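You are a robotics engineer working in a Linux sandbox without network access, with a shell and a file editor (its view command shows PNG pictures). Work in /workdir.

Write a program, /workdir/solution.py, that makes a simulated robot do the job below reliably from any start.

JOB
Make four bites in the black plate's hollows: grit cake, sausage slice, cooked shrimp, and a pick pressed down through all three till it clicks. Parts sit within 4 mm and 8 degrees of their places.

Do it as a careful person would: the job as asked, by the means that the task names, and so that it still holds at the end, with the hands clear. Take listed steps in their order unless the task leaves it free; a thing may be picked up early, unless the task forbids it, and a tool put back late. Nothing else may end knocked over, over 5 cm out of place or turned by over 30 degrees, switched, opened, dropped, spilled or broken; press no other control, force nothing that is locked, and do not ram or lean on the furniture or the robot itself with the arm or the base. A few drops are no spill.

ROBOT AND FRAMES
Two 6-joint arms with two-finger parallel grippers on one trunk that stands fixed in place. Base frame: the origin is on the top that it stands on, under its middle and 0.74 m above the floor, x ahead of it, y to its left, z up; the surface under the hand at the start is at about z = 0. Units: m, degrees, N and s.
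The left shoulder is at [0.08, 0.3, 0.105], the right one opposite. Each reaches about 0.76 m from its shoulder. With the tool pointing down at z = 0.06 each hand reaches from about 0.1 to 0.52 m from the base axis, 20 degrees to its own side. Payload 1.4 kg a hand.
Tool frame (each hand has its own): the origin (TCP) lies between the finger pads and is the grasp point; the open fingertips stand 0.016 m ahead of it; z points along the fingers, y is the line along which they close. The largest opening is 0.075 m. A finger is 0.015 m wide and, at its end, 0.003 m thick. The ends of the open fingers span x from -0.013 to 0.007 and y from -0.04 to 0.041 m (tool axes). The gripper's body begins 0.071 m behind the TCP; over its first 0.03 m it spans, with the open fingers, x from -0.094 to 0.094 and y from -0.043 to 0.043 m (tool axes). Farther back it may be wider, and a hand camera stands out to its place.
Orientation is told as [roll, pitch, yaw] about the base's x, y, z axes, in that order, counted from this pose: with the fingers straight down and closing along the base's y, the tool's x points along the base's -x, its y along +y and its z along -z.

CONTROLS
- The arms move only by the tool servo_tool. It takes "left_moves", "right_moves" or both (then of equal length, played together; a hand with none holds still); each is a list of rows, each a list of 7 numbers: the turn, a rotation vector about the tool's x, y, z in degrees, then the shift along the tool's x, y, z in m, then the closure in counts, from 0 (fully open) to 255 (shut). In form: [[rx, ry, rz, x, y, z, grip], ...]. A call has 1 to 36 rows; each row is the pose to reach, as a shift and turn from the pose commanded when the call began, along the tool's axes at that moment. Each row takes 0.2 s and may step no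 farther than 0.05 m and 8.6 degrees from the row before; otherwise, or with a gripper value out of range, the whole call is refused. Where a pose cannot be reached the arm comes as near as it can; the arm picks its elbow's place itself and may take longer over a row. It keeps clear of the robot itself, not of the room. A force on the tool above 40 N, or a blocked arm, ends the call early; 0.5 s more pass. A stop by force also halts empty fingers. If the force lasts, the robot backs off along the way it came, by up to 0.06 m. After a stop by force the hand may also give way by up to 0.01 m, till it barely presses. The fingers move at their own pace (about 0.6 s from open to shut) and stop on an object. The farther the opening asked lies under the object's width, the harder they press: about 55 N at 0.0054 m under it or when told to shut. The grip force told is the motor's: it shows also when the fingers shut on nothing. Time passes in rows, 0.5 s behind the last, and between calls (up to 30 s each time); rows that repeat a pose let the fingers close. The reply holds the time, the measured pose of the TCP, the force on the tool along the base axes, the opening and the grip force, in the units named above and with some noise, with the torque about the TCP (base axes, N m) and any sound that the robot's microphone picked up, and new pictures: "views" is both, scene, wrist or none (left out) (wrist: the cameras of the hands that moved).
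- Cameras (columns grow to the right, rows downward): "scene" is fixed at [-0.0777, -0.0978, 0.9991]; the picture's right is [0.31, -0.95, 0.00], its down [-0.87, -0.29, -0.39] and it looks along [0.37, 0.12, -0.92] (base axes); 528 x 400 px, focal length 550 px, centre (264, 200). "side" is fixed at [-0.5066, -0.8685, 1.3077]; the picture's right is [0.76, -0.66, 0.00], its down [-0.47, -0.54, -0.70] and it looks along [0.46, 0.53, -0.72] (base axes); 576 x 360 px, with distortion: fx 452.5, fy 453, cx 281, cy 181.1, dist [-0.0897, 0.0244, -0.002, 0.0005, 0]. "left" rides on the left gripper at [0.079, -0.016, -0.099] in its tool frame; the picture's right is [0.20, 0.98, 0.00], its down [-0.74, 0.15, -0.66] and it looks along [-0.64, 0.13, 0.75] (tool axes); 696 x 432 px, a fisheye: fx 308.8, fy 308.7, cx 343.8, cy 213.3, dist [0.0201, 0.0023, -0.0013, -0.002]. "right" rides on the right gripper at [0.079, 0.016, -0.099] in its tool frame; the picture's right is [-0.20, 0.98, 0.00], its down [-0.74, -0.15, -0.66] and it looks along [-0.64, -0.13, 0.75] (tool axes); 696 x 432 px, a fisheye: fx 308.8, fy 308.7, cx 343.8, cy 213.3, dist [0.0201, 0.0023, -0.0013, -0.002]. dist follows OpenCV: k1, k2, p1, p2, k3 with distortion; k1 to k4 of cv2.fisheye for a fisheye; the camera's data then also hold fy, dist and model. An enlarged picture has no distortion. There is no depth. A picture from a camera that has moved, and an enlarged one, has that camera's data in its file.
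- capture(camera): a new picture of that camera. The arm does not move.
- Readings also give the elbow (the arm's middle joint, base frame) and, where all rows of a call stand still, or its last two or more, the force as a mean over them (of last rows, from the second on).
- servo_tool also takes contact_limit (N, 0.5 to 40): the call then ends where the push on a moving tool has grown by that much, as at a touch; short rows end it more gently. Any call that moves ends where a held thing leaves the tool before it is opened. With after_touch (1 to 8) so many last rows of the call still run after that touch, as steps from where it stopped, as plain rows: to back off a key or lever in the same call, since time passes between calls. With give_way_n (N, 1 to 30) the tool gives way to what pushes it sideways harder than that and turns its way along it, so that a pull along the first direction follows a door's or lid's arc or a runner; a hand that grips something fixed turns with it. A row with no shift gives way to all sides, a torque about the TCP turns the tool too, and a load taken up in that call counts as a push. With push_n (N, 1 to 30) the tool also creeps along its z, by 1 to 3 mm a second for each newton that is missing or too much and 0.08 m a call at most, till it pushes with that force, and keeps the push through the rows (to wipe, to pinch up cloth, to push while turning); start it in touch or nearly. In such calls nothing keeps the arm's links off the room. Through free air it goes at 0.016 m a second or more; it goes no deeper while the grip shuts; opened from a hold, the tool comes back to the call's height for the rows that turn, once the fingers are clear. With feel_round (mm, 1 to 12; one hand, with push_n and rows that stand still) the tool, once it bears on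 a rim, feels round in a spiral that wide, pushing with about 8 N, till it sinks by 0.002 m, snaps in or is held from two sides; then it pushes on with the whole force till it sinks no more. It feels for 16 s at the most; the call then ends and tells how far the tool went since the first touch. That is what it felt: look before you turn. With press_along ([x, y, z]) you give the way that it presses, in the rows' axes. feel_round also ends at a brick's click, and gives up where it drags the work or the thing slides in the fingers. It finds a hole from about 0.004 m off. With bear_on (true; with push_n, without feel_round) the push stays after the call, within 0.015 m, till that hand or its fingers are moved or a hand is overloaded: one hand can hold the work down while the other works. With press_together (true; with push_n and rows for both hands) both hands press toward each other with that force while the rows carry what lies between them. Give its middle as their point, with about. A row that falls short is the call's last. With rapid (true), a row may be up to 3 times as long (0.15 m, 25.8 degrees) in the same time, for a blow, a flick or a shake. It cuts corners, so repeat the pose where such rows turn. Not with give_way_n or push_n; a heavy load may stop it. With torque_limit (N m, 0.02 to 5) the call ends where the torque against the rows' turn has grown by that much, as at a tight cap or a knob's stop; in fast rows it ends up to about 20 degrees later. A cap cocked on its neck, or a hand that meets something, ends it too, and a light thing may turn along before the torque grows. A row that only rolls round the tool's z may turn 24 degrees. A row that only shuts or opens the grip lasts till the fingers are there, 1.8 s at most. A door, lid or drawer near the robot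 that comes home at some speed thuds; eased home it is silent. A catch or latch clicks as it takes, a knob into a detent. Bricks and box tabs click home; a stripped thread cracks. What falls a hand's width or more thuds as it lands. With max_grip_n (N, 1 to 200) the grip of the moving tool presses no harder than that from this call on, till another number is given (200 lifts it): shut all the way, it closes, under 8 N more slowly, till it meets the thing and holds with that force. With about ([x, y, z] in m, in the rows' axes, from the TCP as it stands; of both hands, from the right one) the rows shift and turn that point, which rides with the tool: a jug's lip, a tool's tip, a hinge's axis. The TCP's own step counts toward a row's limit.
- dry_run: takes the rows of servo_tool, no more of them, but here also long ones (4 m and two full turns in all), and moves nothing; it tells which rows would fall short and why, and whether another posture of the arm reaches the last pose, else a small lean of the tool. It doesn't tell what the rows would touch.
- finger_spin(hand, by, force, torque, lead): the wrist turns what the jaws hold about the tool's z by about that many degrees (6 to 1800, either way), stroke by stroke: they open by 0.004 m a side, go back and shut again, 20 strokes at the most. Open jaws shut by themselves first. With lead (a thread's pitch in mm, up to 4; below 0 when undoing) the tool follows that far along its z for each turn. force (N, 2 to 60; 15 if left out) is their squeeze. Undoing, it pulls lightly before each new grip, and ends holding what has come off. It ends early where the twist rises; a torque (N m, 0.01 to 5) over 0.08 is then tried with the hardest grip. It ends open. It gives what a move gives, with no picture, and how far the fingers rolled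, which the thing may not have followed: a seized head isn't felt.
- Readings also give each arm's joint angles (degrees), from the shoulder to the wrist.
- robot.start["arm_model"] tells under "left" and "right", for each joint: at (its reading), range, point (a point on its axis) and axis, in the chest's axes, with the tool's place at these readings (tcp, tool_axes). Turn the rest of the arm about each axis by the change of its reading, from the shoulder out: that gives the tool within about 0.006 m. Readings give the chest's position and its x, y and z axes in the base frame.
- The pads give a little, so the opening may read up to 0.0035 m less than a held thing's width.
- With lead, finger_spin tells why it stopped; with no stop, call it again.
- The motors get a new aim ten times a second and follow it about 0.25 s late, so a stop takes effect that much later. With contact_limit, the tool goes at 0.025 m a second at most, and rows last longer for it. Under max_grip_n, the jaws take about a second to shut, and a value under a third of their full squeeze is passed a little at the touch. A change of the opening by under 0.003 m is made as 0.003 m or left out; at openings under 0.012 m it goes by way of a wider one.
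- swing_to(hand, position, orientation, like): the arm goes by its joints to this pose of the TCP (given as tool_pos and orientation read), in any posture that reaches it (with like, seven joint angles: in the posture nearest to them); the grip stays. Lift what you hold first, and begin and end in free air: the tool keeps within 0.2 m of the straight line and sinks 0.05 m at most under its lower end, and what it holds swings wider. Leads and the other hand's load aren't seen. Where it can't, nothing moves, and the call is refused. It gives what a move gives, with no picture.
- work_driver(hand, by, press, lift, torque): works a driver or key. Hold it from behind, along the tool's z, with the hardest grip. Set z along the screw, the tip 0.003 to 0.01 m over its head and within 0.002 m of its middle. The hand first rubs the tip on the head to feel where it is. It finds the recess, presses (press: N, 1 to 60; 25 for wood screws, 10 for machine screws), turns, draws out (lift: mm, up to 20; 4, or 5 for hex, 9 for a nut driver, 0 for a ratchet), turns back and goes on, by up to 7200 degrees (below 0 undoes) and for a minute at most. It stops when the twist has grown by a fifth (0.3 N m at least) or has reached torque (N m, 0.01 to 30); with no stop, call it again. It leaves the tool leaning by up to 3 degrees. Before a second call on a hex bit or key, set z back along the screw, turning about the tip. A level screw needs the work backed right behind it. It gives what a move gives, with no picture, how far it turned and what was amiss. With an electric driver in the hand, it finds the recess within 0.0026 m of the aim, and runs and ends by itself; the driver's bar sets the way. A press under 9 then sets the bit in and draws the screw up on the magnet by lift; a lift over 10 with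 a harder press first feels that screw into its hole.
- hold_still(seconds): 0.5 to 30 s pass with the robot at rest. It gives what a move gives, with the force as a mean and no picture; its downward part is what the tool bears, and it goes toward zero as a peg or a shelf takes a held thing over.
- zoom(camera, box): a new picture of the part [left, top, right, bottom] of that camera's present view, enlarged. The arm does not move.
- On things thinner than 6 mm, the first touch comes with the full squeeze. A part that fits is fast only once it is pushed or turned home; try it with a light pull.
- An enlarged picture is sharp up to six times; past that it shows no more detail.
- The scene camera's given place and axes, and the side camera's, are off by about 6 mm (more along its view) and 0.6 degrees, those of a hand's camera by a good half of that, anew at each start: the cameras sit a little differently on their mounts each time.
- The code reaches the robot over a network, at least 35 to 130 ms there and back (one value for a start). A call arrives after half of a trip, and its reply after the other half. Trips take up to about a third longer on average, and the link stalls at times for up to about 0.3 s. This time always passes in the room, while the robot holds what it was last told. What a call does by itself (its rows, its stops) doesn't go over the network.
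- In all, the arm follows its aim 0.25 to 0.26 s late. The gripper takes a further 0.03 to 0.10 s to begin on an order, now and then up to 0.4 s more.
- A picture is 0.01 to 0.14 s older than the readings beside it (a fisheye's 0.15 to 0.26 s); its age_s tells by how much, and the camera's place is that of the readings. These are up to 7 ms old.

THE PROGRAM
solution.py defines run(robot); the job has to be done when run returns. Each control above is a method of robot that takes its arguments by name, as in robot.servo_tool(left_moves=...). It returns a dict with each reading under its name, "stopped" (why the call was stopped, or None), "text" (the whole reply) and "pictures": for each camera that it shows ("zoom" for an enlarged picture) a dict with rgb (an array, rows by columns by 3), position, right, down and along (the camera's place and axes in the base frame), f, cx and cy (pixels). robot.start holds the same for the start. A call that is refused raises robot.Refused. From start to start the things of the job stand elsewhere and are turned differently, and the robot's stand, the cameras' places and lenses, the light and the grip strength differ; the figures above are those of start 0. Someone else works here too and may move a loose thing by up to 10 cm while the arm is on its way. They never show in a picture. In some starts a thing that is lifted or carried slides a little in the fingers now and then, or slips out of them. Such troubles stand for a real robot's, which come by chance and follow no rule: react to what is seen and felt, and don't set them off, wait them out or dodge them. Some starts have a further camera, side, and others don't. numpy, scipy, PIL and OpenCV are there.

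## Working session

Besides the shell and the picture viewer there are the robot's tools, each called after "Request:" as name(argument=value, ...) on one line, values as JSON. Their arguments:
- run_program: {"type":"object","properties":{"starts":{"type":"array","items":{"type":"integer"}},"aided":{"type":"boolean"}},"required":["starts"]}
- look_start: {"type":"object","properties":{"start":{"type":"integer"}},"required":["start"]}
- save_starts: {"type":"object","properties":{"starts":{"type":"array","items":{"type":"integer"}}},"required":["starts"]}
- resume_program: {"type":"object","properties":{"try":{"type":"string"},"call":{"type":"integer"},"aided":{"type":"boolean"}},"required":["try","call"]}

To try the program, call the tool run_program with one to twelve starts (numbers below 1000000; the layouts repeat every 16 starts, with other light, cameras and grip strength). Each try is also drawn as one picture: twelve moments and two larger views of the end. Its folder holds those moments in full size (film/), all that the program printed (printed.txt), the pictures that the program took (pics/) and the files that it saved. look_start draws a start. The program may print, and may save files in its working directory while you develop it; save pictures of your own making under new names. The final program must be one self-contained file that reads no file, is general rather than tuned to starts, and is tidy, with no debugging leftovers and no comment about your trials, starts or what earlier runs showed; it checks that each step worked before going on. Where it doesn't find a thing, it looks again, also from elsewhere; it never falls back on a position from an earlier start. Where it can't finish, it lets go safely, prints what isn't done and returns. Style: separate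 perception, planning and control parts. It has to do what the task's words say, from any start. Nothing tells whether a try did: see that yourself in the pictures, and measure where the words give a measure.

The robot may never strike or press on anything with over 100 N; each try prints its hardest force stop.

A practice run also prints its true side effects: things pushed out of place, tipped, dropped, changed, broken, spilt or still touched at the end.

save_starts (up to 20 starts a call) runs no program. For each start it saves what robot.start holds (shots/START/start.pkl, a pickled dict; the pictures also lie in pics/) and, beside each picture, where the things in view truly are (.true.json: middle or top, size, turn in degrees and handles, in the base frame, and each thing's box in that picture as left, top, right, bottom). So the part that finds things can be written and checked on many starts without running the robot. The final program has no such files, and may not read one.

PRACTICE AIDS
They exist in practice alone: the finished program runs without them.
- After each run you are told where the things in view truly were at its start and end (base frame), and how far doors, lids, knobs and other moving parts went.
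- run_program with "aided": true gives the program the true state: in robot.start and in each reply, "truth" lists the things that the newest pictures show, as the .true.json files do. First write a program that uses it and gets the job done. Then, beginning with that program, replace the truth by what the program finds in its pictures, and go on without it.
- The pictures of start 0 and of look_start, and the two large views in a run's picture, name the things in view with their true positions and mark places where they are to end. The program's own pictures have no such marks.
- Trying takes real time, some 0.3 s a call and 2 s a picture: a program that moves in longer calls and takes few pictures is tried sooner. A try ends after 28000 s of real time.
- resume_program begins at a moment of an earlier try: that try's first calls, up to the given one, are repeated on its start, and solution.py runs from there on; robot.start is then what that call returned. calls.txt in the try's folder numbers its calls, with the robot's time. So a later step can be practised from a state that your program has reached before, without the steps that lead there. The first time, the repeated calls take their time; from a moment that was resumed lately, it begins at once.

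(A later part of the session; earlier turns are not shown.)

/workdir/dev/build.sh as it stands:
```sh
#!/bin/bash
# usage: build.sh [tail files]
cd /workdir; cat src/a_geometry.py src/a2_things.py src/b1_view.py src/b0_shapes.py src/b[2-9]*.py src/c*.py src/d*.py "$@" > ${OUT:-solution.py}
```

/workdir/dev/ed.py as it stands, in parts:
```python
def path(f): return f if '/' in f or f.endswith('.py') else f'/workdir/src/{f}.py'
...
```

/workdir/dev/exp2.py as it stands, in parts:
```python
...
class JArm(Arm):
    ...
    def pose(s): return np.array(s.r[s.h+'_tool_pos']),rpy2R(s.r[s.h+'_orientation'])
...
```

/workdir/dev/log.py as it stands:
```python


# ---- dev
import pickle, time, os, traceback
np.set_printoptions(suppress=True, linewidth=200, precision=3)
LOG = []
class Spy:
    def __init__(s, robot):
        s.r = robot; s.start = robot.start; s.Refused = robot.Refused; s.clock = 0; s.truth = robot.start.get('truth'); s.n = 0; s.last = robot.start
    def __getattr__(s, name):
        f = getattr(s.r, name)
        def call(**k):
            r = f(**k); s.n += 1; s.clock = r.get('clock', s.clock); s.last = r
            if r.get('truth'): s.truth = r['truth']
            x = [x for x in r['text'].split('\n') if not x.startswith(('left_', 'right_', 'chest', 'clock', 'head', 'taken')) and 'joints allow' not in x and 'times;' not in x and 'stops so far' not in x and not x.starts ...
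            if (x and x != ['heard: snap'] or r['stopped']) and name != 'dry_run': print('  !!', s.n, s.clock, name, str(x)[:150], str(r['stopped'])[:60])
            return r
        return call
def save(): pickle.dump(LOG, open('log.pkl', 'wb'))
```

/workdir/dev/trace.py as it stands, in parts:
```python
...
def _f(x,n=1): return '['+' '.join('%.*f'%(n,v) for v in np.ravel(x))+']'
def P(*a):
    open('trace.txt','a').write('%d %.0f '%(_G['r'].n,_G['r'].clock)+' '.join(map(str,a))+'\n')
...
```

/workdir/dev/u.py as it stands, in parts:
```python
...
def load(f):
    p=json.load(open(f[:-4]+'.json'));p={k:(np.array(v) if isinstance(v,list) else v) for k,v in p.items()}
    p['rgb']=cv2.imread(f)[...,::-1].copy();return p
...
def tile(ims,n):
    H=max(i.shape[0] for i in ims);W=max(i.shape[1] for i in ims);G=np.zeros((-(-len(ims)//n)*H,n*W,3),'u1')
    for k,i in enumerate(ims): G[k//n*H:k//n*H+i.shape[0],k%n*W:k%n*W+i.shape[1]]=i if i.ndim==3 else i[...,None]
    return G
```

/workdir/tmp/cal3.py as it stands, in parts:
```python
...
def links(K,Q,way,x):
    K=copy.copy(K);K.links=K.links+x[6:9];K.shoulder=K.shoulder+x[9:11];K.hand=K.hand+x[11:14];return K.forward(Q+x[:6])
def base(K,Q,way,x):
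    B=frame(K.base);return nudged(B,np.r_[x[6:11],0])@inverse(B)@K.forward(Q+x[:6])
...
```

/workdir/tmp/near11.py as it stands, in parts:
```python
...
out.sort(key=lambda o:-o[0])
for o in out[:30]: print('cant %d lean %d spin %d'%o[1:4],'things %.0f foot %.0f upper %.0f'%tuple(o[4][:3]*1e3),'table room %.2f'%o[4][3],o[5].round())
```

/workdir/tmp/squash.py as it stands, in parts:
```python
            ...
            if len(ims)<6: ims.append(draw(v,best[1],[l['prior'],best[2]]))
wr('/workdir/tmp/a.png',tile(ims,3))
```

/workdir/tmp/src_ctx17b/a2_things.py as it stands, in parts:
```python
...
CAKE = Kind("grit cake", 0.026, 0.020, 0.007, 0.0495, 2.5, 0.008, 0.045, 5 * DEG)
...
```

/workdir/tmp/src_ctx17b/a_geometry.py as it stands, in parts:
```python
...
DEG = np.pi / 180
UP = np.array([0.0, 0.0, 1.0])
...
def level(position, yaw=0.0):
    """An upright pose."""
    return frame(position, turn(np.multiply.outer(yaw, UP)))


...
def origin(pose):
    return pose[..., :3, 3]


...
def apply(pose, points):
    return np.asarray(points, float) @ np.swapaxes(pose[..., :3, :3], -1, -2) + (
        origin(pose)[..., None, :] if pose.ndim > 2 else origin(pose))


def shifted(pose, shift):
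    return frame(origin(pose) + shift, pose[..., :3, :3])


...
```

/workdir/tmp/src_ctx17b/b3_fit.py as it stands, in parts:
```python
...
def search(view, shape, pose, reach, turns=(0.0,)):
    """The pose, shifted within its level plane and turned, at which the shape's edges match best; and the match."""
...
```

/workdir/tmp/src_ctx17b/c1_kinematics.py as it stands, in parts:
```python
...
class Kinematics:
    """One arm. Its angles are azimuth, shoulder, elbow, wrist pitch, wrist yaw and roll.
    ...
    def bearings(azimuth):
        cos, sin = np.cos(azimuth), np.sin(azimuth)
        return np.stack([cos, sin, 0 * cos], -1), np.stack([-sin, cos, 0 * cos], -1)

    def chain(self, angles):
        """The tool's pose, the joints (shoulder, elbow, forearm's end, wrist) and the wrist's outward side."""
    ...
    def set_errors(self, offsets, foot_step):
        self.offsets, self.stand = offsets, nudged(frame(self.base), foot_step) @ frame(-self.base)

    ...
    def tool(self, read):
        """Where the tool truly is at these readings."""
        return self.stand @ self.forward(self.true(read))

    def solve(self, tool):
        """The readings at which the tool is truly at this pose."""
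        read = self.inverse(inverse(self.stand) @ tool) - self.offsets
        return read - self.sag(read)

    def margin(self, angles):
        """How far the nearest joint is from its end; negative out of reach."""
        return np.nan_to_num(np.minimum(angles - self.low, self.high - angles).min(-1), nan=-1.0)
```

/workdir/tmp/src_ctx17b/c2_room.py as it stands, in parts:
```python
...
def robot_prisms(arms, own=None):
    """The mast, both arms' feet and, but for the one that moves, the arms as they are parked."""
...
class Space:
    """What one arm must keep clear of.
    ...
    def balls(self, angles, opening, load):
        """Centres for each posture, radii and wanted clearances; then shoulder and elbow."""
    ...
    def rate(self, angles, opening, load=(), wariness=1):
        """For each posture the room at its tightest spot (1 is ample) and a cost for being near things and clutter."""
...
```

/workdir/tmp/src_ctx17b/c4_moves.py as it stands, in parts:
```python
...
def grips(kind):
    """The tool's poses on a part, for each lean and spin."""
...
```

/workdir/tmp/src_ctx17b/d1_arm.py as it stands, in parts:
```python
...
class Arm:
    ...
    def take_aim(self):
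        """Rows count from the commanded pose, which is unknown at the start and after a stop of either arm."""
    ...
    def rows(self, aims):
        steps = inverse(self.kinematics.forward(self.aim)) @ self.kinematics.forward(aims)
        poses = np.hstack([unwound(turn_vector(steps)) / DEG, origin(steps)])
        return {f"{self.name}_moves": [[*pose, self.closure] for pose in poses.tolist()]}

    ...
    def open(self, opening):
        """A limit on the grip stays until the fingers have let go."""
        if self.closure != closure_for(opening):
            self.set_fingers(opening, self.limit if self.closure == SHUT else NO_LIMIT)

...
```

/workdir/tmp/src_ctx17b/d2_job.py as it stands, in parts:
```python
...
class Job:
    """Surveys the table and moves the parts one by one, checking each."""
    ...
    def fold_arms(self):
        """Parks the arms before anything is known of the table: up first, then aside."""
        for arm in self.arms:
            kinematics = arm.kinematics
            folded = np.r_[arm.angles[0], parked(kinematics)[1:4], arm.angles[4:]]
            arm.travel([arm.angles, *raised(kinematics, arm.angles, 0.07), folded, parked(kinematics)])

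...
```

View /workdir/runs/076_start91/film.png

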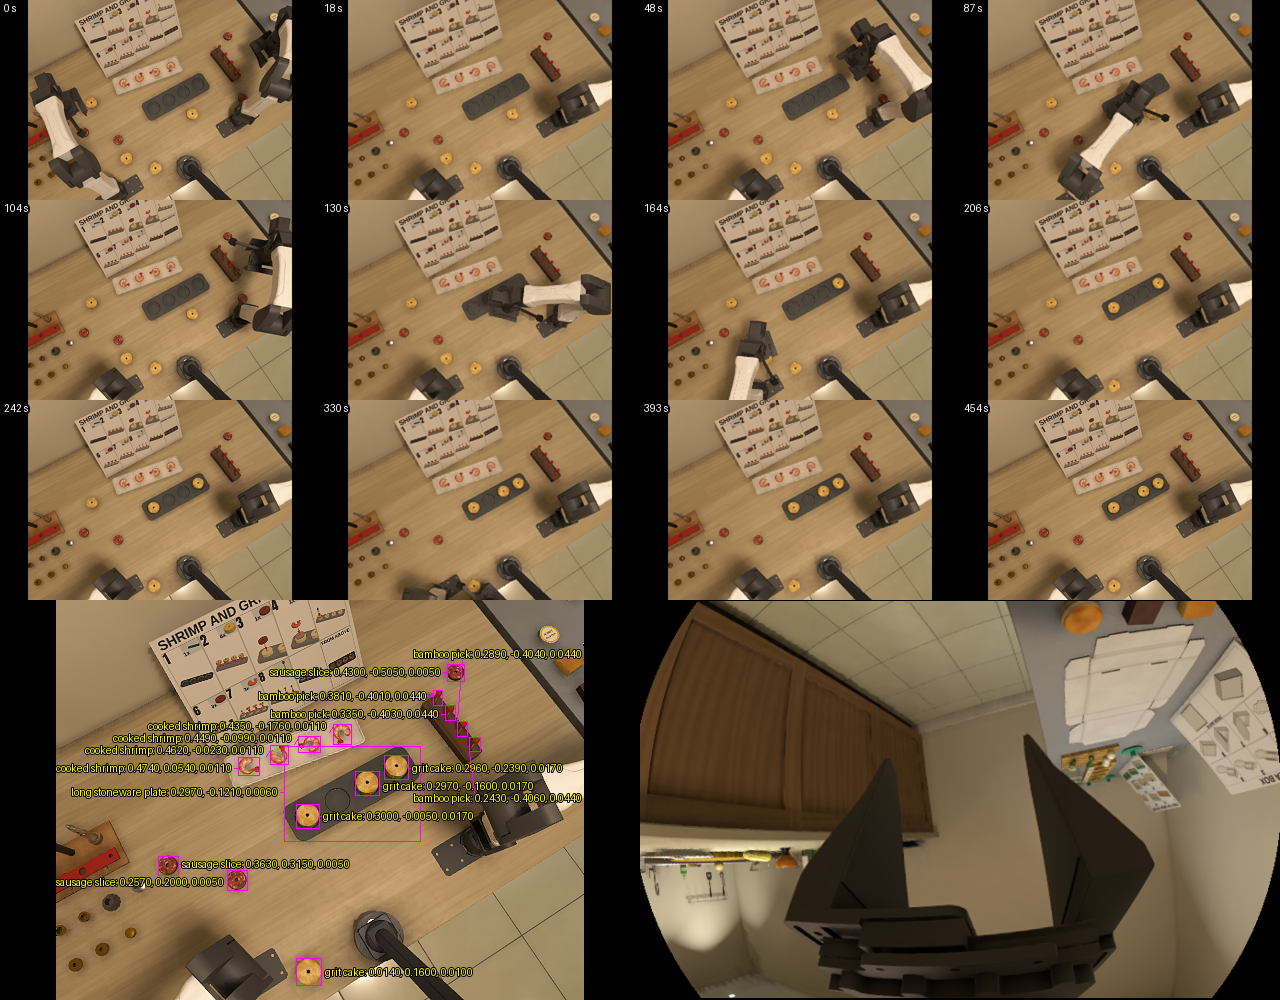

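```bash
cd /workdir && python - <<'E'
import sys; sys.path.insert(0,"/workdir/dev"); from lib import *
for s in list(range(16))+[27,43]:
    S=pickle.load(open(f'shots/{s}/start.pkl','rb'))
    K=Kinematics(S['arm_model']['left'],S['chest position'])
    print(s,K.base.round(3),np.round(K.shoulder,3),np.round(S['chest position'],3),K.links.round(3),np.round(S['pictures']['scene']['position'],2))
for d in ['076_start91','076_start80','073_start75']:
    L=pickle.load(open(f'runs/{d}/log.pkl','rb'));S=L[0]['start'];K=Kinematics(S['arm_model']['left'],S['chest position']);print(d,K.base,K.shoulder,(K.low/DEG).round(),(K.high/DEG).round())
E
grep -h "MOVE\|BARRED" runs/076_start80/trace.txt | head -12; echo; grep -h "MOVE\|BARRED\|NOWAY" runs/073_start75/trace.txt | head -40 | cut -c1-100
```

```text
0 [0.06 0.3  0.  ] [0.02  0.105] [ 0.    -0.     0.105] [0.264 0.252 0.074] [-0.08 -0.1   1.  ]
1 [0.06 0.3  0.  ] [0.02  0.105] [-0.     0.     0.105] [0.264 0.252 0.074] [ 0.34 -0.02  1.02]
2 [0.06 0.3  0.  ] [0.02  0.105] [-0.     0.     0.105] [0.264 0.252 0.074] [-0.15  0.29  1.4 ]
3 [0.06 0.3  0.  ] [0.02  0.105] [ 0.    -0.     0.105] [0.264 0.252 0.074] [-0.11  0.44  1.31]
4 [0.06 0.3  0.  ] [0.02  0.105] [-0.     0.     0.105] [0.264 0.252 0.074] [ 0.1  -0.2   1.09]
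5 [0.06 0.3  0.  ] [0.02  0.105] [-0.     0.     0.105] [0.264 0.252 0.074] [0.04 0.33 1.03]
6 [0.06 0.3  0.  ] [0.02  0.105] [ 0.    -0.     0.105] [0.264 0.252 0.074] [-0.11  0.18  1.37]
7 [0.06 0.3  0.  ] [0.02  0.105] [-0.    -0.     0.105] [0.264 0.252 0.074] [ 0.08 -0.08  1.  ]
8 [0.06 0.3  0.  ] [0.02  0.105] [ 0.    -0.     0.105] [0.264 0.252 0.074] [0.35 0.01 1.04]
9 [0.06 0.3  0.  ] [0.02  0.105] [-0.     0.     0.105] [0.264 0.252 0.074] [0.39 0.27 1.43]
10 [0.06 0.3  0.  ] [0.02  0.105] [ 0.    -0.     0.105] [0.264 0.252 0.074] [ 0.13 -0.09  1.01]
11 [0.06 0.3  0.  ] [0.02  0.105] [ 0.    -0.     0.105] [0.264 0.252 0.074] [0.03 0.1  1.07]
12 [0.06 0.3  0.  ] [0.02  0.105] [-0.    -0.     0.105] [0.264 0.252 0.074] [ 0.05 -0.1   1.02]
13 [0.06 0.3  0.  ] [0.02  0.105] [-0.     0.     0.105] [0.264 0.252 0.074] [-0.02 -0.31  1.36]
14 [0.06 0.3  0.  ] [0.02  0.105] [-0.    -0.     0.105] [0.264 0.252 0.074] [-0.03 -0.02  0.98]
15 [0.06 0.3  0.  ] [0.02  0.105] [ 0.    -0.     0.105] [0.264 0.252 0.074] [0.41 0.25 1.07]
27 [0.06 0.3  0.  ] [0.02  0.105] [-0.    -0.     0.105] [0.264 0.252 0.074] [ 0.37 -0.03  1.12]
43 [0.06 0.3  0.  ] [0.02  0.105] [ 0.    -0.     0.105] [0.264 0.252 0.074] [0.04 0.2  1.04]
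076_start91 [0.06 0.3  0.  ] (np.float64(0.020000999975001255), np.float64(0.1051)) [-173.  -88.  -12.  -74.  -88. -118.] [148. 118. 161. 102.  88. 118.]
076_start80 [0.06 0.3  0.  ] (np.float64(0.020000999975001262), np.float64(0.1049)) [-173.  -88.  -12.  -74.  -88. -118.] [148. 118. 161. 102.  88. 118.]
073_start75 [0.06 0.3  0.  ] (np.float64(0.020000999975001255), np.float64(0.1051)) [-173.  -88.  -12.  -74.  -88. -118.] [148. 118. 161. 102.  88. 118.]
87 112 MOVE grit cake left [0.238 0.260 -0.000] -> 2 cost 0.0 lean -7
116 161 MOVE grit cake left [0.105 0.058 -0.000] -> 1 cost 0.0 lean -7
139 191 MOVE grit cake left [0.200 0.378 -0.000] -> 0 cost 0.1 lean 0
164 230 MOVE grit cake left [-0.013 0.141 -0.000] -> 3 cost 0.6 lean -15
169 237   BARRED left 0 of 3 [-108 -30 135 65 7 33] 0.064
169 237 MOVE grit cake left [-0.012 0.137 -0.001] -> 3 cost 0.6 lean -15
170 237   BARRED left 35 of 36 [-107 -26 122 89 -16 -98] 0.064
171 237   BARRED left 35 of 36 [-107 -26 122 89 -16 -98] 0.064
172 237   BARRED left 35 of 36 [-107 -26 122 89 -16 -98] 0.064
173 237   BARRED left 35 of 36 [-107 -26 122 89 -16 -98] 0.064
173 237 MOVE grit cake left [-0.012 0.137 -0.001] -> 3 cost 1.4 lean -15
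198 277 MOVE sausage slice left [0.087 0.162 0.000] -> 0 cost 1.5 lean 10

82 102 MOVE grit cake right [0.188 -0.130 -0.000] -> 3 cost 0.0 lean -7
106 140 MOVE grit cake left [0.166 0.214 -0.000] -> 0 cost 0.0 lean -7
136 187 MOVE grit cake left [0.070 0.128 -0.001] -> 1 cost 0.1 lean -15
181 215 MOVE grit cake right [0.128 0.046 -0.001] -> 2 cost 0.0 lean -7
207 259 MOVE grit cake left [0.462 0.235 -0.000] -> 1 cost 0.5 lean -15
231 295 MOVE sausage slice left [0.360 0.325 -0.000] -> 0 cost 0.3 lean -7
257 330 MOVE shrimp left [0.473 0.064 0.004] -> 0 cost 1.4 lean 10
285 373 MOVE pick right [0.246 -0.398 0.005] -> 0 cost 0.0 lean -15
323 435 MOVE sausage slice right [0.433 -0.496 -0.000] -> 2 cost 0.0 lean -7
354 476 MOVE sausage slice right [0.254 0.209 0.000] -> 1 cost 0.4 lean -22
383 515 MOVE sausage slice right [0.133 -0.372 -0.000] -> 3 cost 0.8 lean 10
414 553 MOVE shrimp right [0.448 -0.090 0.004] -> 2 cost 0.1 lean -7
440 586 MOVE shrimp right [0.461 -0.012 0.004] -> 3 cost 0.3 lean -15
468 624 MOVE shrimp right [0.436 -0.167 0.004] -> 1 cost 1.8 lean 0
503 673 MOVE pick right [0.292 -0.396 0.005] -> 3 cost 0.0 lean -15
535 723 MOVE pick right [0.338 -0.394 0.005] -> 1 cost 0.0 lean -15
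571 778 MOVE pick right [0.383 -0.392 0.005] -> 2 cost 0.0 lean -15
```

```bash
cd /workdir && grep -c BARRED runs/06[89]*/trace.txt runs/07[036]*/trace.txt | grep -v ":0" | tr '\n' ' '; ls dev; grep -n "dry_run" runs/076_start91/calls.txt | head -3 | cut -c1-300; head -30 runs/076_start91/calls.txt | cut -c1-120
```

```text
runs/068_start15/trace.txt:2 runs/068_start27/trace.txt:7 runs/068_start31/trace.txt:2 runs/069_start47/trace.txt:1 runs/070_start59/trace.txt:8 runs/070_start63/trace.txt:2 runs/070_start64/trace.txt:19 runs/073_start73/trace.txt:1 runs/073_start79/trace.txt:2 runs/076_start80/trace.txt:14 runs/076_start91/trace.txt:60 build.sh
ed.py
exp2.py
exp3.py
exp_head.py
kin.py
lib.py
log.py
peek.py
show.py
t_fallback.py
trace.py
u.py
27:27 21.5 s dry_run
30:30 27.2 s dry_run
33:33 30.4 s dry_run
1 0.8 s swing_to
2 6.4 s servo_tool
3 7.2 s swing_to
4 13.1 s servo_tool
5 13.2 s capture
6 16.4 s zoom
7 16.6 s zoom
8 16.7 s zoom
9 16.8 s zoom
10 16.9 s zoom
11 17.0 s zoom
12 17.1 s zoom
13 17.2 s zoom
14 17.3 s zoom
15 17.4 s zoom
16 17.5 s zoom
17 17.6 s zoom
18 17.8 s zoom
19 18.0 s zoom
20 18.1 s zoom
21 18.2 s zoom
22 18.4 s zoom
23 18.5 s zoom
24 18.6 s zoom
25 18.7 s zoom
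26 21.4 s swing_to
27 21.5 s dry_run
28 27.1 s servo_tool
29 27.1 s zoom
30 27.2 s dry_run
```

```bash
cd /workdir && cat > dev/t_dry.py <<'E'


# ---- dev: dry-run map
def _work(j):
    j.fold_arms()
    arm=j.arms[1];arm.take_aim();K=arm.kinematics
    arm.open(0.064)
    G=grips(CAKE);pose=level([0.014,0.16,0])
    for li in (3,5,7):
        Q=K.solve(pose@G[li]);Q=Q[K.margin(Q)>3*DEG];Q=Q[np.argsort(Q[:,5])][::2][:36]
        print(_f(Q[0]/DEG,0),_f(Q[-1]/DEG,0),len(Q))
        try: print(j.robot.dry_run(**arm.rows(Q))['text'])
        except j.robot.Refused as e: print('refused',e)
    r=j.robot.dry_run(**arm.rows(Q[:1]));print({k:v for k,v in r.items() if k!='truth'})
Job.work=_work;Job.report=lambda j:0
E
dev/build.sh dev/log.py dev/trace.py dev/t_dry.py
```

```text
(no output)
```

Request:
run_program(starts=[91], aided=true)

```text
start 91: the program ran to its end; ended at 16 s after 10 calls; force stops 0; side effects: none; picture: runs/077_start91/film.png
truly, at the start (base frame, m): long stoneware plate middle [0.297, -0.121, 0.006], turned -91.0 degrees; grit cake middle [0.072, 0.121, 0.01], turned 5.0 degrees; sausage slice middle [0.257, 0.2, 0.005], turned 128.0 degrees; cooked shrimp middle [0.474, 0.054, 0.011], turned -89.0 degrees; grit cake middle [0.465, 0.225, 0.01], turned -17.0 degrees; sausage slice middle [0.363, 0.315, 0.005], turned -137.0 degrees; cooked shrimp middle [0.462, -0.023, 0.011], turned 1.0 degrees; grit cake middle [0.188, -0.139, 0.01], turned -38.0 degrees; sausage slice middle [0.132, -0.38, 0.005], turned 30.0 degrees; cooked shrimp middle [0.449, -0.099, 0.011], turned 116.0 degrees; grit cake middle [0.169, 0.206, 0.01], turned 176.0 degrees; sausage slice middle [0.43, -0.505, 0.005], turned 161.0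 degrees; cooked shrimp middle [0.435, -0.176, 0.011], turned -169.0 degrees; bamboo pick middle [0.243, -0.406, 0.044], turned -88.0 degrees; bamboo pick middle [0.289, -0.404, 0.044], turned -88.0 degrees; bamboo pick middle [0.335, -0.403, 0.044], turned -88.0 degrees
truly, at the end (base frame, m): long stoneware plate middle [0.297, -0.121, 0.006], turned -91.0 degrees; grit cake middle [0.072, 0.121, 0.01], turned 5.0 degrees; sausage slice middle [0.257, 0.2, 0.005], turned 128.0 degrees; cooked shrimp middle [0.474, 0.054, 0.011], turned -89.0 degrees; grit cake middle [0.465, 0.225, 0.01], turned -17.0 degrees; sausage slice middle [0.363, 0.315, 0.005], turned -137.0 degrees; cooked shrimp middle [0.462, -0.023, 0.011], turned 1.0 degrees; grit cake middle [0.188, -0.139, 0.01], turned -38.0 degrees; cooked shrimp middle [0.449, -0.099, 0.011], turned 116.0 degrees; grit cake middle [0.169, 0.206, 0.01], turned 176.0 degrees; sausage slice middle [0.43, -0.505, 0.005], turned 161.0 degrees; cooked shrimp middle [0.435, -0.176, 0.011], turned -169.0 degrees; bamboo pick middle [0.243, -0.406, 0.044], turned -88.0 degrees; bamboo pick middle [0.289, -0.404, 0.044], turned -88.0 degrees; bamboo pick middle [0.335, -0.403, 0.044], turned -88.0 degrees; bamboo pick middle [0.381, -0.401, 0.044], turned -88.0 degrees
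[-147 -53 148 75 18 -115] [-65 -47 147 74 -21 106] 31
left hand would fall short: row 1, 2, 3, 4, 5, 6, 7, 8, 9, 10, 11, 12, 13, 14, 15, 16, 17, 18, 19, 20, 21, 22, 23, 24, 25, 26, 27, 28, 29, 30, 31 (row 1: the arm would meet the robot's body; short by 0.224 m and 29.0 degrees; no clear posture reaches the last pose from here)
[-123 -33 136 75 -1 -112] [-90 -31 136 75 -1 105] 26
left hand would fall short: row 1, 2, 3, 4, 5, 6, 7, 8, 9, 10, 11, 12, 13, 14, 15, 16, 17, 18, 19, 20, 21, 22, 23, 24, 25, 26 (row 1: the arm would meet the robot's body; short by 0.254 m and 25.0 degrees; no clear posture reaches the last pose from here; it does with the tool turned by [29.0, 8.0, -1.0] degrees about the base axes)
[-105 -24 131 78 -15 -111] [-109 -24 130 79 13 114] 23
left hand would fall short: row 1, 2, 3, 4, 5, 6, 7, 8, 9, 10, 11, 12, 13, 14, 15, 16, 17, 18, 19, 20, 21, 22, 23 (row 1: the arm would meet the robot's body; short by 0.258 m and 28.0 degrees; no clear posture reaches the last pose from here; it does with the tool turned by [15.0, 1.0, 4.0] degrees about the base axes)
{'stopped': None, 'text': "left hand would fall short: row 1 (row 1: the arm would meet the robot's body; short by 0.258 m and 28.0 degrees; no clear posture reaches the last pose from here; it does with the tool turned by [12.0, -8.0, -4.0] degrees about the base axes)", 'left hand would fall short': "row 1 (row 1: the arm would meet the robot's body; short by 0.258 m and 28.0 degrees; no clear posture reaches the last pose from here; it does with the tool turned by [12.0, -8.0, -4.0] degrees about the base axes)", 'pictures': {}}
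calls 10 clock 15.3 real 10 cpu 1
```

```bash
cd /workdir && cat > dev/t_dry.py <<'E'


# ---- dev: dry-run map
def _work(j):
    j.fold_arms()
    arm=j.arms[1];arm.take_aim();K=arm.kinematics
    arm.open(0.064)
    rng=np.random.default_rng(int(abs(j.scene_pose[0,3])*1e5));D=[]
    G=grips(CAKE)
    while len(D)<2500:
        az=rng.uniform(-150,60)*DEG;r=rng.uniform(0.07,0.33)
        pose=level(K.base+[r*np.cos(az),r*np.sin(az),rng.choice([0,0,0.045,rng.uniform(0,0.15)])])
        q=K.solve(pose@G[rng.integers(len(G)),rng.integers(72)])
        if K.margin(q)<3*DEG: continue
        mid=np.array([np.clip(q[0],-60*DEG,9),-20*DEG,95*DEG,85*DEG,0,np.sign(q[5])*90*DEG])
        out=K.bearings(q[0])[0]
        pre=K.solve(shifted(K.tool(q),rng.uniform(0.03,0.1)*UP+rng.uniform(0,0.1)*out+rng.uniform(0,0.12)*np.array([1,0,0])))
        if K.margin(pre)<3*DEG: continue
        Q=np.vstack([np.linspace(arm.aim,mid,5)[1:],np.linspace(mid,pre,11)[1:],np.linspace(pre,q,23)[1:]])
        try: t=j.robot.dry_run(**arm.rows(Q))['text']
        except j.robot.Refused as e: t='refused '+str(e)
        D.append((Q,t))
    pickle.dump(D,open('dry.pkl','wb'))
Job.work=_work;Job.report=lambda j:0
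E
dev/build.sh dev/log.py dev/trace.py dev/t_dry.py
```

```text
(no output)
```

Request:
run_program(starts=[91,80,66], aided=true)

```text
start 91: the program ran to its end; ended at 192 s after 2506 calls; force stops 0; side effects: none; picture: runs/078_start91/film.png
truly, at the start (base frame, m): long stoneware plate middle [0.297, -0.121, 0.006], turned -91.0 degrees; grit cake middle [0.072, 0.121, 0.01], turned 5.0 degrees; sausage slice middle [0.257, 0.2, 0.005], turned 128.0 degrees; cooked shrimp middle [0.474, 0.054, 0.011], turned -89.0 degrees; grit cake middle [0.465, 0.225, 0.01], turned -17.0 degrees; sausage slice middle [0.363, 0.315, 0.005], turned -137.0 degrees; cooked shrimp middle [0.462, -0.023, 0.011], turned 1.0 degrees; grit cake middle [0.188, -0.139, 0.01], turned -38.0 degrees; sausage slice middle [0.132, -0.38, 0.005], turned 30.0 degrees; cooked shrimp middle [0.449, -0.099, 0.011], turned 116.0 degrees; grit cake middle [0.169, 0.206, 0.01], turned 176.0 degrees; sausage slice middle [0.43, -0.505, 0.005], turned 161.0 degrees; cooked shrimp middle [0.435, -0.176, 0.011], turned -169.0 degrees; bamboo pick middle [0.243, -0.406, 0.044], turned -88.0 degrees; bamboo pick middle [0.289, -0.404, 0.044], turned -88.0 degrees; bamboo pick middle [0.335, -0.403, 0.044], turned -88.0 degrees
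truly, at the end (base frame, m): long stoneware plate middle [0.297, -0.121, 0.006], turned -91.0 degrees; grit cake middle [0.072, 0.121, 0.01], turned 5.0 degrees; sausage slice middle [0.257, 0.2, 0.005], turned 128.0 degrees; cooked shrimp middle [0.474, 0.054, 0.011], turned -89.0 degrees; grit cake middle [0.465, 0.225, 0.01], turned -17.0 degrees; sausage slice middle [0.363, 0.315, 0.005], turned -137.0 degrees; cooked shrimp middle [0.462, -0.023, 0.011], turned 1.0 degrees; grit cake middle [0.188, -0.139, 0.01], turned -38.0 degrees; cooked shrimp middle [0.449, -0.099, 0.011], turned 116.0 degrees; grit cake middle [0.169, 0.206, 0.01], turned 176.0 degrees; sausage slice middle [0.43, -0.505, 0.005], turned 161.0 degrees; cooked shrimp middle [0.435, -0.176, 0.011], turned -169.0 degrees; bamboo pick middle [0.243, -0.406, 0.044], turned -88.0 degrees; bamboo pick middle [0.289, -0.404, 0.044], turned -88.0 degrees; bamboo pick middle [0.335, -0.403, 0.044], turned -88.0 degrees; bamboo pick middle [0.381, -0.401, 0.044], turned -88.0 degrees
calls 2506 clock 15.3 real 494 cpu 18

start 80: the program ran to its end; ended at 267 s after 2506 calls; force stops 0; side effects: none; picture: runs/078_start80/film.png
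truly, at the start (base frame, m): long stoneware plate middle [0.274, 0.011, 0.006], turned -92.0 degrees; grit cake middle [0.212, 0.391, 0.01], turned 170.0 degrees; sausage slice middle [0.097, 0.176, 0.005], turned -150.0 degrees; cooked shrimp middle [0.407, 0.193, 0.011], turned -83.0 degrees; grit cake middle [0.114, 0.072, 0.01], turned 99.0 degrees; sausage slice middle [0.378, 0.432, 0.005], turned -38.0 degrees; cooked shrimp middle [0.404, 0.115, 0.011], turned 7.0 degrees; grit cake middle [0.249, 0.272, 0.01], turned -54.0 degrees; sausage slice middle [0.161, -0.103, 0.005], turned -109.0 degrees; cooked shrimp middle [0.399, 0.039, 0.011], turned 122.0 degrees; grit cake middle [-0.003, 0.154, 0.01], turned -169.0 degrees; sausage slice middle [0.157, -0.295, 0.005], turned -13.0 degrees; cooked shrimp middle [0.393, -0.04, 0.011], turned -163.0 degrees; bamboo pick middle [0.245, -0.213, 0.044], turned -123.0 degrees; bamboo pick middle [0.283, -0.238, 0.044], turned -123.0 degrees; bamboo pick middle [0.322, -0.263, 0.044], turned -123.0 degrees
truly, at the end (base frame, m): long stoneware plate middle [0.274, 0.011, 0.006], turned -92.0 degrees; grit cake middle [0.212, 0.391, 0.01], turned 170.0 degrees; sausage slice middle [0.097, 0.176, 0.005], turned -150.0 degrees; cooked shrimp middle [0.407, 0.193, 0.011], turned -83.0 degrees; grit cake middle [0.114, 0.072, 0.01], turned 99.0 degrees; sausage slice middle [0.378, 0.432, 0.005], turned -38.0 degrees; cooked shrimp middle [0.404, 0.115, 0.011], turned 7.0 degrees; grit cake middle [0.249, 0.272, 0.01], turned -54.0 degrees; sausage slice middle [0.161, -0.103, 0.005], turned -109.0 degrees; cooked shrimp middle [0.399, 0.039, 0.011], turned 122.0 degrees; grit cake middle [-0.003, 0.154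, 0.01], turned -169.0 degrees; sausage slice middle [0.157, -0.295, 0.005], turned -13.0 degrees; cooked shrimp middle [0.393, -0.04, 0.011], turned -163.0 degrees; bamboo pick middle [0.245, -0.213, 0.044], turned -123.0 degrees; bamboo pick middle [0.283, -0.238, 0.044], turned -123.0 degrees; bamboo pick middle [0.322, -0.263, 0.044], turned -123.0 degrees
calls 2506 clock 15.8 real 528 cpu 18

start 66: the program ran to its end; ended at 177 s after 2506 calls; force stops 0; side effects: none; picture: runs/078_start66/film.png
truly, at the start (base frame, m): long stoneware plate middle [0.306, 0.217, 0.006], turned 85.0 degrees; grit cake middle [0.326, 0.456, 0.01], turned -145.0 degrees; sausage slice middle [0.413, 0.502, 0.005], turned 13.0 degrees; cooked shrimp middle [0.441, 0.272, 0.011], turned -74.0 degrees; grit cake middle [0.108, 0.49, 0.01], turned -94.0 degrees; sausage slice middle [0.501, 0.574, 0.005], turned 38.0 degrees; cooked shrimp middle [0.45, 0.194, 0.011], turned 16.0 degrees; grit cake middle [0.162, 0.168, 0.01], turned 36.0 degrees; sausage slice middle [0.16, 0.247, 0.005], turned 80.0 degrees; cooked shrimp middle [0.458, 0.118, 0.011], turned 131.0 degrees; grit cake middle [0.159, 0.343, 0.01], turned 119.0 degrees; sausage slice middle [0.249, -0.028, 0.005], turned 10.0 degrees; cooked shrimp middle [0.466, 0.04, 0.011], turned -154.0 degrees; bamboo pick middle [0.381, -0.082, 0.044], turned -89.0 degrees; bamboo pick middle [0.427, -0.081, 0.044], turned -89.0 degrees; bamboo pick middle [0.473, -0.08, 0.044], turned -89.0 degrees
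truly, at the end (base frame, m): long stoneware plate middle [0.306, 0.217, 0.006], turned 85.0 degrees; grit cake middle [0.326, 0.456, 0.01], turned -145.0 degrees; sausage slice middle [0.413, 0.502, 0.005], turned 13.0 degrees; cooked shrimp middle [0.441, 0.272, 0.011], turned -74.0 degrees; grit cake middle [0.108, 0.49, 0.01], turned -94.0 degrees; sausage slice middle [0.501, 0.574, 0.005], turned 38.0 degrees; cooked shrimp middle [0.45, 0.194, 0.011], turned 16.0 degrees; grit cake middle [0.162, 0.168, 0.01], turned 36.0 degrees; sausage slice middle [0.16, 0.247, 0.005], turned 80.0 degrees; cooked shrimp middle [0.458, 0.118, 0.011], turned 131.0 degrees; grit cake middle [0.159, 0.343, 0.01], turned 119.0 degrees; sausage slice middle [0.249, -0.028, 0.005], turned 10.0 degrees; cooked shrimp middle [0.466, 0.04, 0.011], turned -154.0 degrees; bamboo pick middle [0.381, -0.082, 0.044], turned -89.0 degrees; bamboo pick middle [0.427, -0.081, 0.044], turned -89.0 degrees; bamboo pick middle [0.473, -0.08, 0.044], turned -89.0 degrees
calls 2506 clock 15.8 real 474 cpu 17
```

```bash
cd /workdir && cat > tmp/dry0.py <<'E'
import sys; sys.path.insert(0,"/workdir/dev"); from lib import *
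np.set_printoptions(suppress=True,precision=3,linewidth=170)
S=pickle.load(open('/workdir/shots/0/start.pkl','rb'));K=Kinematics(S['arm_model']['left'],S['chest position']);KR=Kinematics(S['arm_model']['right'],S['chest position'])
def load(s):
    D=pickle.load(open(f'/workdir/runs/078_start{s}/dry.pkl','rb'));free=[];bad=[];prev=[];why=Counter()
    for Q,t in D:
        if t.startswith('refused'): why['refused']+=1;continue
        m=re.search(r"fall short: row (\d+).*?\(row \d+: ([^;]*)",t)
        if not m: free.append(Q[4:]);why['ok']+=1;continue
        i=int(m[1])-1;why[m[2][:40]]+=1
        if 'body' in m[2] and i>4: bad.append(Q[i]);prev.append(Q[i-1])
        free.append(Q[4:i])
    return np.vstack(free),np.array(bad),np.array(prev),why
E
cat > tmp/dry1.py <<'E'
exec(open('/workdir/tmp/dry0.py').read())
K.set_errors(np.zeros(6),np.zeros(6));KR.set_errors(np.zeros(6),np.zeros(6));K.true=lambda q:q
sp=Space(K,robot_prisms([KR,K],K),np.ones((1000,640),np.float32),[],0.2)
for s in (91,80,66):
    F,B,Pv,why=load(s);print(s,why,len(F),len(B))
    rb=sp.rate(B,0.064)[0];rf=sp.rate(F[::10],0.064)[0]
    print(' room at barred pct',np.percentile(rb,[1,10,25,50,75,90,99]),'free',np.percentile(rf,[0.1,1,10,50]))
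    for lo in range(-180,60,20):
        m=(B[:,0]/DEG>=lo)&(B[:,0]/DEG<lo+20)
        if m.sum()>3: print('   az',lo,m.sum(),np.percentile(rb[m],[10,50,90,100]))
E
python tmp/dry1.py
```

```text
91 Counter({'ok': 1356, "the arm would meet the robot's body": 1144}) 62692 1144
 room at barred pct [-9.1   -2.081 -0.682 -0.263  0.067  0.318  1.111] free [-1.647 -0.122  0.79   3.117]
   az -160 16 [-0.387 -0.18   0.278  0.777]
   az -140 27 [-0.761 -0.129  0.632  0.85 ]
   az -120 191 [-2.684 -0.702  0.088  0.842]
   az -100 350 [-5.513 -0.549  0.187  1.696]
   az -80 129 [-4.266 -0.068  0.68   1.475]
   az -60 95 [-0.43   0.021  0.556  1.755]
   az -40 66 [-0.354 -0.103  0.376  1.342]
   az -20 71 [-0.444 -0.073  0.278  0.617]
   az 0 54 [-0.437 -0.058  0.299  0.417]
   az 20 46 [-0.439 -0.097  0.244  0.31 ]
   az 40 36 [-0.406 -0.139  0.149  0.386]
80 Counter({'ok': 1405, "the arm would meet the robot's body": 1094, 'the arm would meet the other arm': 1}) 63128 1094
 room at barred pct [-9.109 -2.35  -0.678 -0.231  0.054  0.282  0.978] free [-1.476 -0.172  0.784  3.12 ]
   az -160 14 [-0.567 -0.059  0.426  0.48 ]
   az -140 28 [-0.487  0.002  0.597  1.036]
   az -120 188 [-2.043 -0.592  0.157  1.044]
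   az -100 325 [-5.028 -0.633  0.152  1.111]
   az -80 132 [-3.628 -0.031  0.609  1.603]
   az -60 69 [-0.443 -0.066  0.391  1.456]
   az -40 68 [-0.411 -0.115  0.31   1.333]
   az -20 64 [-0.404 -0.1    0.144  0.571]
   az 0 63 [-0.392 -0.124  0.2    0.356]
   az 20 52 [-0.321 -0.013  0.217  0.384]
   az 40 38 [-0.408 -0.167  0.208  0.402]
66 Counter({'ok': 1417, "the arm would meet the robot's body": 1083}) 63868 1083
 room at barred pct [-10.109  -1.697  -0.606  -0.186   0.068   0.3     1.02 ] free [-1.338 -0.153  0.744  3.08 ]
   az -160 16 [-0.473 -0.045  0.203  0.257]
   az -140 33 [-0.513 -0.008  0.608  0.933]
   az -120 186 [-2.118 -0.523  0.16   1.246]
   az -100 316 [-4.477 -0.451  0.257  1.19 ]
   az -80 125 [-4.338 -0.092  0.684  2.095]
   az -60 81 [-0.353  0.03   0.383  1.508]
   az -40 69 [-0.301 -0.047  0.195  0.656]
   az -20 59 [-0.337 -0.059  0.199  0.639]
   az 0 51 [-0.372 -0.041  0.152  0.324]
   az 20 54 [-0.448 -0.083  0.198  0.462]
   az 40 41 [-0.39  -0.117  0.238  0.377]
```

```bash
cd /workdir && cat > tmp/dry2.py <<'E'
exec(open('/workdir/tmp/dry0.py').read())
K.set_errors(np.zeros(6),np.zeros(6));KR.set_errors(np.zeros(6),np.zeros(6));K.true=lambda q:q
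sp=Space(K,robot_prisms([KR,K],K),np.ones((1000,640),np.float32),[],0.2)
A=[load(s) for s in (91,80,66)];F,B,Pv=(np.vstack([a[i] for a in A]) for i in range(3))
fine=np.abs(B-Pv).max(1)<3*DEG;B=B[fine];print(len(B))
rb=sp.rate(B,0.064)[0]
idx=np.where(rb>0.45)[0];print(len(idx))
for i in idx[np.argsort(B[idx,0])][::3]:
    tool,j,_=K.chain(B[i]);cam=apply(tool,[0.088,-0.016,-0.108])
    print((B[i]/DEG).round().astype(int),'room %.2f'%rb[i],'tcp',origin(tool),'cam',cam,'wrist',j[3])
# occupancy of the hand's ball centres in free postures
C,r,_,_=sp.balls(F[::2],0.064,());P=C.reshape(-1,3);R=np.tile(r,len(C))
img=[]
for z0,z1 in((0,.03),(.03,.06),(.06,.09),(.09,.12),(.12,.16),(.16,.22)):
    im=np.zeros((400,400),np.uint8);m=(P[:,2]>z0)&(P[:,2]<z1)
    for p,q in zip(P[m][::2],R[m][::2]): cv2.circle(im,(int(200-(p[1]-0.15)*700),int(300-p[0]*700)),int(q*700),255,-1)
    im=cv2.cvtColor(im,cv2.COLOR_GRAY2BGR)
    for y in(0,.3): cv2.circle(im,(int(200-(y-0.15)*700),int(300-(0.06 if y else 0)*700)),3,(0,0,255),-1)
    cv2.putText(im,str(z0),(5,15),0,.5,(0,255,0));img.append(im)
cv2.imwrite('/workdir/tmp/a.png',np.vstack([np.hstack(img[:3]),np.hstack(img[3:])]))
E
python tmp/dry2.py
```

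```text
2168
191
[-161  -17  118   96   10  -28] room 0.70 tcp [-0.005  0.226  0.098] cam [0.045 0.235 0.228] wrist [-0.099  0.244  0.241]
[-137  -42  140   66   36   75] room 0.62 tcp [-0.006  0.154  0.039] cam [-0.085  0.265  0.071] wrist [-0.024  0.223  0.195]
[-133  -45  121   93  -12  -51] room 0.60 tcp [-0.009  0.23   0.106] cam [0.107 0.237 0.185] wrist [-0.004  0.231  0.278]
[-127  -21  129   82   33  110] room 0.63 tcp [0.022 0.156 0.037] cam [-0.109  0.188  0.077] wrist [-0.031  0.178  0.199]
[-125  -17  126   80   17  -58] room 0.73 tcp [0.057 0.152 0.059] cam [0.107 0.165 0.19 ] wrist [-0.037  0.162  0.202]
[-123  -35  126   83    3   38] room 0.71 tcp [-0.016  0.215  0.074] cam [-0.038  0.315  0.171] wrist [-0.01   0.193  0.245]
[-119  -51  141   65   31   59] room 0.84 tcp [0.036 0.145 0.047] cam [-0.052  0.25   0.078] wrist [0.013 0.214 0.203]
[-116  -34  133   73   34   79] room 0.63 tcp [0.049 0.147 0.047] cam [-0.069  0.211  0.087] wrist [0.003 0.182 0.209]
[-111  -29  128   75    2   26] room 1.05 tcp [0.001 0.183 0.054] cam [-0.022  0.283  0.151] wrist [0.006 0.161 0.225]
[-110  -25  126   85   20  106] room 0.68 tcp [0.028 0.156 0.054] cam [-0.094  0.152  0.123] wrist [0.009 0.16  0.225]
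[-105  -21  129   72   -1   45] room 0.78 tcp [-0.008  0.177  0.035] cam [-0.064  0.246  0.143] wrist [0.017 0.14  0.201]
[-102  -32  126   86   -1   22] room 0.68 tcp [0.023 0.213 0.072] cam [-0.006  0.298  0.18 ] wrist [0.034 0.171 0.239]
[-101  -11  126   82   21  -51] room 0.63 tcp [0.129 0.175 0.058] cam [0.15  0.202 0.194] wrist [0.026 0.127 0.188]
[-101  -15  118   85    5  -34] room 0.67 tcp [0.073 0.166 0.073] cam [0.112 0.226 0.193] wrist [0.025 0.116 0.23 ]
[-99 -16 132  66  33 -85] room 0.57 tcp [0.16  0.12  0.058] cam [0.175 0.136 0.197] wrist [0.032 0.132 0.174]
[-98 -12 127  81  36 106] room 0.97 tcp [0.103 0.149 0.03 ] cam [-0.031  0.119  0.059] wrist [0.036 0.128 0.188]
[-96 -34 123  91  -1  26] room 0.46 tcp [0.028 0.216 0.089] cam [-0.015  0.294  0.197] wrist [0.047 0.176 0.255]
[-96 -12 117  83  -5  20] room 0.64 tcp [0.019 0.171 0.066] cam [-0.012  0.234  0.188] wrist [0.04  0.103 0.223]
[-94 -19 128  70  -1  24] room 0.71 tcp [0.031 0.168 0.031] cam [-0.012  0.246  0.139] wrist [0.049 0.128 0.197]
[-92 -26 127  74   4  52] room 1.11 tcp [0.033 0.155 0.05 ] cam [-0.052  0.208  0.148] wrist [0.054 0.141 0.22 ]
[-91 -22 123  88  -5  26] room 0.77 tcp [0.024 0.208 0.072] cam [-0.017  0.264  0.194] wrist [0.057 0.144 0.228]
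[-90 -22 131  73   9 -75] room 0.79 tcp [0.128 0.162 0.036] cam [0.191 0.196 0.157] wrist [0.061 0.145 0.193]
[-88 -19  99  71 -41 -51] room 1.01 tcp [-0.017  0.032  0.191] cam [0.097 0.115 0.196] wrist [0.067 0.08  0.333]
[-87 -23 127  81  20 103] room 0.80 tcp [0.086 0.15  0.042] cam [-0.027  0.104  0.112] wrist [0.068 0.146 0.213]
[-86 -19 128  75   8 -58] room 0.68 tcp [0.127 0.174 0.04 ] cam [0.175 0.227 0.161] wrist [0.07  0.134 0.197]
[-85  -3 125  80  17 -37] room 0.56 tcp [0.141 0.202 0.041] cam [0.146 0.235 0.177] wrist [0.076 0.108 0.169]
[-85  -7 116  88   9 -29] room 1.19 tcp [0.119 0.185 0.072] cam [0.126 0.234 0.203] wrist [0.079 0.097 0.214]
[-83  -9 128  80  29 -65] room 0.48 tcp [0.188 0.198 0.06 ] cam [0.2   0.206 0.2  ] wrist [0.082 0.125 0.174]
[-82  -9 128  77 -25  53] room 0.67 tcp [-0.024  0.172  0.049] cam [-0.052  0.169  0.186] wrist [0.085 0.123 0.173]
[-80 -11 106  52 -34 -32] room 0.49 tcp [ 0.041 -0.019  0.131] cam [0.11  0.103 0.146] wrist [0.105 0.043 0.278]
[-79  -2 115  87  -4   8] room 0.60 tcp [0.066 0.179 0.062] cam [0.038 0.217 0.194] wrist [0.102 0.087 0.203]
[-78   0  95  77 -19 105] room 0.93 tcp [ 0.032 -0.025  0.13 ] cam [-0.006 -0.054  0.263] wrist [0.117 0.023 0.272]
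[-77 -18 133  67 -29  87] room 0.50 tcp [-0.021  0.117  0.054] cam [-0.042  0.098  0.192] wrist [0.097 0.139 0.178]
[-76 -21 123  87  -6  30] room 0.87 tcp [0.047 0.194 0.073] cam [-0.011  0.232  0.196] wrist [0.1   0.145 0.229]
[-75 -29 127  80 -22 -85] room 0.62 tcp [0.077 0.152 0.056] cam [0.186 0.209 0.123] wrist [0.097 0.16  0.227]
[-74 -16 126  80 -18  58] room 0.73 tcp [0.008 0.161 0.06 ] cam [-0.038  0.158  0.192] wrist [0.105 0.136 0.2  ]
[-73 -30 137  64 -35 -74] room 0.82 tcp [0.047 0.132 0.029] cam [0.156 0.213 0.064] wrist [0.101 0.164 0.189]
[ -72  -21  125   88  -34 -112] room 0.73 tcp [0.046 0.15  0.057] cam [0.181 0.167 0.092] wrist [0.108 0.152 0.217]
[-71  19  83  89 -41  72] room 1.23 tcp [ 0.024 -0.033  0.137] cam [ 0.032 -0.047  0.276] wrist [ 0.167 -0.019  0.23 ]
[-71 -28 125  84  -1  81] room 0.77 tcp [0.062 0.153 0.07 ] cam [-0.02   0.123  0.18 ] wrist [0.108 0.163 0.236]
[-69 -26 123  83  -1  69] room 0.82 tcp [0.068 0.155 0.072] cam [-0.018  0.14   0.182] wrist [0.115 0.156 0.238]
[-67 -28 126  81   6  77] room 0.61 tcp [0.092 0.159 0.061] cam [-0.003  0.126  0.16 ] wrist [0.117 0.164 0.231]
[-66 -36 132  72 -20 -57] room 0.81 tcp [0.098 0.161 0.049] cam [0.156 0.271 0.115] wrist [0.113 0.18  0.22 ]
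[-64  12 119  84   9 -25] room 0.50 tcp [0.144 0.229 0.029] cam [0.145 0.239 0.169] wrist [0.157 0.098 0.139]
[-64 -37 128  81 -28 -74] room 0.47 tcp [0.081 0.162 0.069] cam [0.17  0.257 0.121] wrist [0.114 0.189 0.236]
[-63 -33 130  74 -12 -51] room 0.82 tcp [0.12  0.176 0.05 ] cam [0.154 0.285 0.131] wrist [0.122 0.177 0.222]
[-63 -35 135  71 -35 -75] room 0.73 tcp [0.072 0.146 0.044] cam [0.165 0.245 0.08 ] wrist [0.119 0.185 0.204]
[-61   0 124  82 -26  52] room 0.89 tcp [0.026 0.149 0.053] cam [0.014 0.12  0.19 ] wrist [0.157 0.127 0.163]
[-58  -9 120  83 -16  46] room 1.46 tcp [0.067 0.149 0.065] cam [0.021 0.142 0.197] wrist [0.165 0.133 0.205]
[-55 -43 143  44  16  32] room 0.47 tcp [0.195 0.152 0.037] cam [0.062 0.187 0.068] wrist [0.135 0.193 0.194]
[-51 -43 142  66 -43 -75] room 0.77 tcp [0.085 0.139 0.042] cam [0.161 0.257 0.055] wrist [0.129 0.215 0.19 ]
[-50 -27 137  66 -41 -84] room 0.58 tcp [0.098 0.138 0.027] cam [0.184 0.246 0.051] wrist [0.152 0.192 0.182]
[-49 -24 131  76 -11  74] room 0.55 tcp [0.09  0.155 0.044] cam [0.037 0.113 0.167] wrist [0.158 0.187 0.199]
[-46 -23 127  84 -19  65] room 0.48 tcp [0.072 0.155 0.072] cam [0.035 0.125 0.204] wrist [0.165 0.19  0.213]
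[-44 -17 129  77 -19  62] room 0.65 tcp [0.084 0.152 0.05 ] cam [0.048 0.122 0.182] wrist [0.178 0.187 0.189]
[-43 -48 146  56 -38 -60] room 0.50 tcp [0.122 0.141 0.032] cam [0.153 0.278 0.045] wrist [0.138 0.227 0.18 ]
[-38  -8 122  82 -13  36] room 1.18 tcp [0.112 0.181 0.051] cam [0.069 0.165 0.183] wrist [0.213 0.182 0.191]
[-37  -6 131  76 -30  63] room 0.57 tcp [0.077 0.14  0.046] cam [0.086 0.109 0.183] wrist [0.198 0.197 0.155]
[-33   4 117  94  -8  10] room 0.45 tcp [0.111 0.23  0.069] cam [0.099 0.219 0.208] wrist [0.237 0.186 0.178]
[-27   0 130  73 -29  39] room 0.57 tcp [0.103 0.159 0.033] cam [0.097 0.155 0.173] wrist [0.224 0.216 0.141]
[-18  -4 125  83 -17  34] room 0.62 tcp [0.128 0.202 0.048] cam [0.11  0.179 0.185] wrist [0.239 0.243 0.172]
[ -7 -53 144  46  15  17] room 0.50 tcp [0.252 0.307 0.052] cam [0.122 0.256 0.069] wrist [0.171 0.286 0.202]
[ 23 -47 127  88   8  31] room 0.46 tcp [0.142 0.336 0.084] cam [0.091 0.234 0.166] wrist [0.143 0.335 0.256]
[ 97 -11 130  70 -33  82] room 0.48 tcp [0.17  0.466 0.055] cam [0.181 0.496 0.192] wrist [0.039 0.477 0.167]
```

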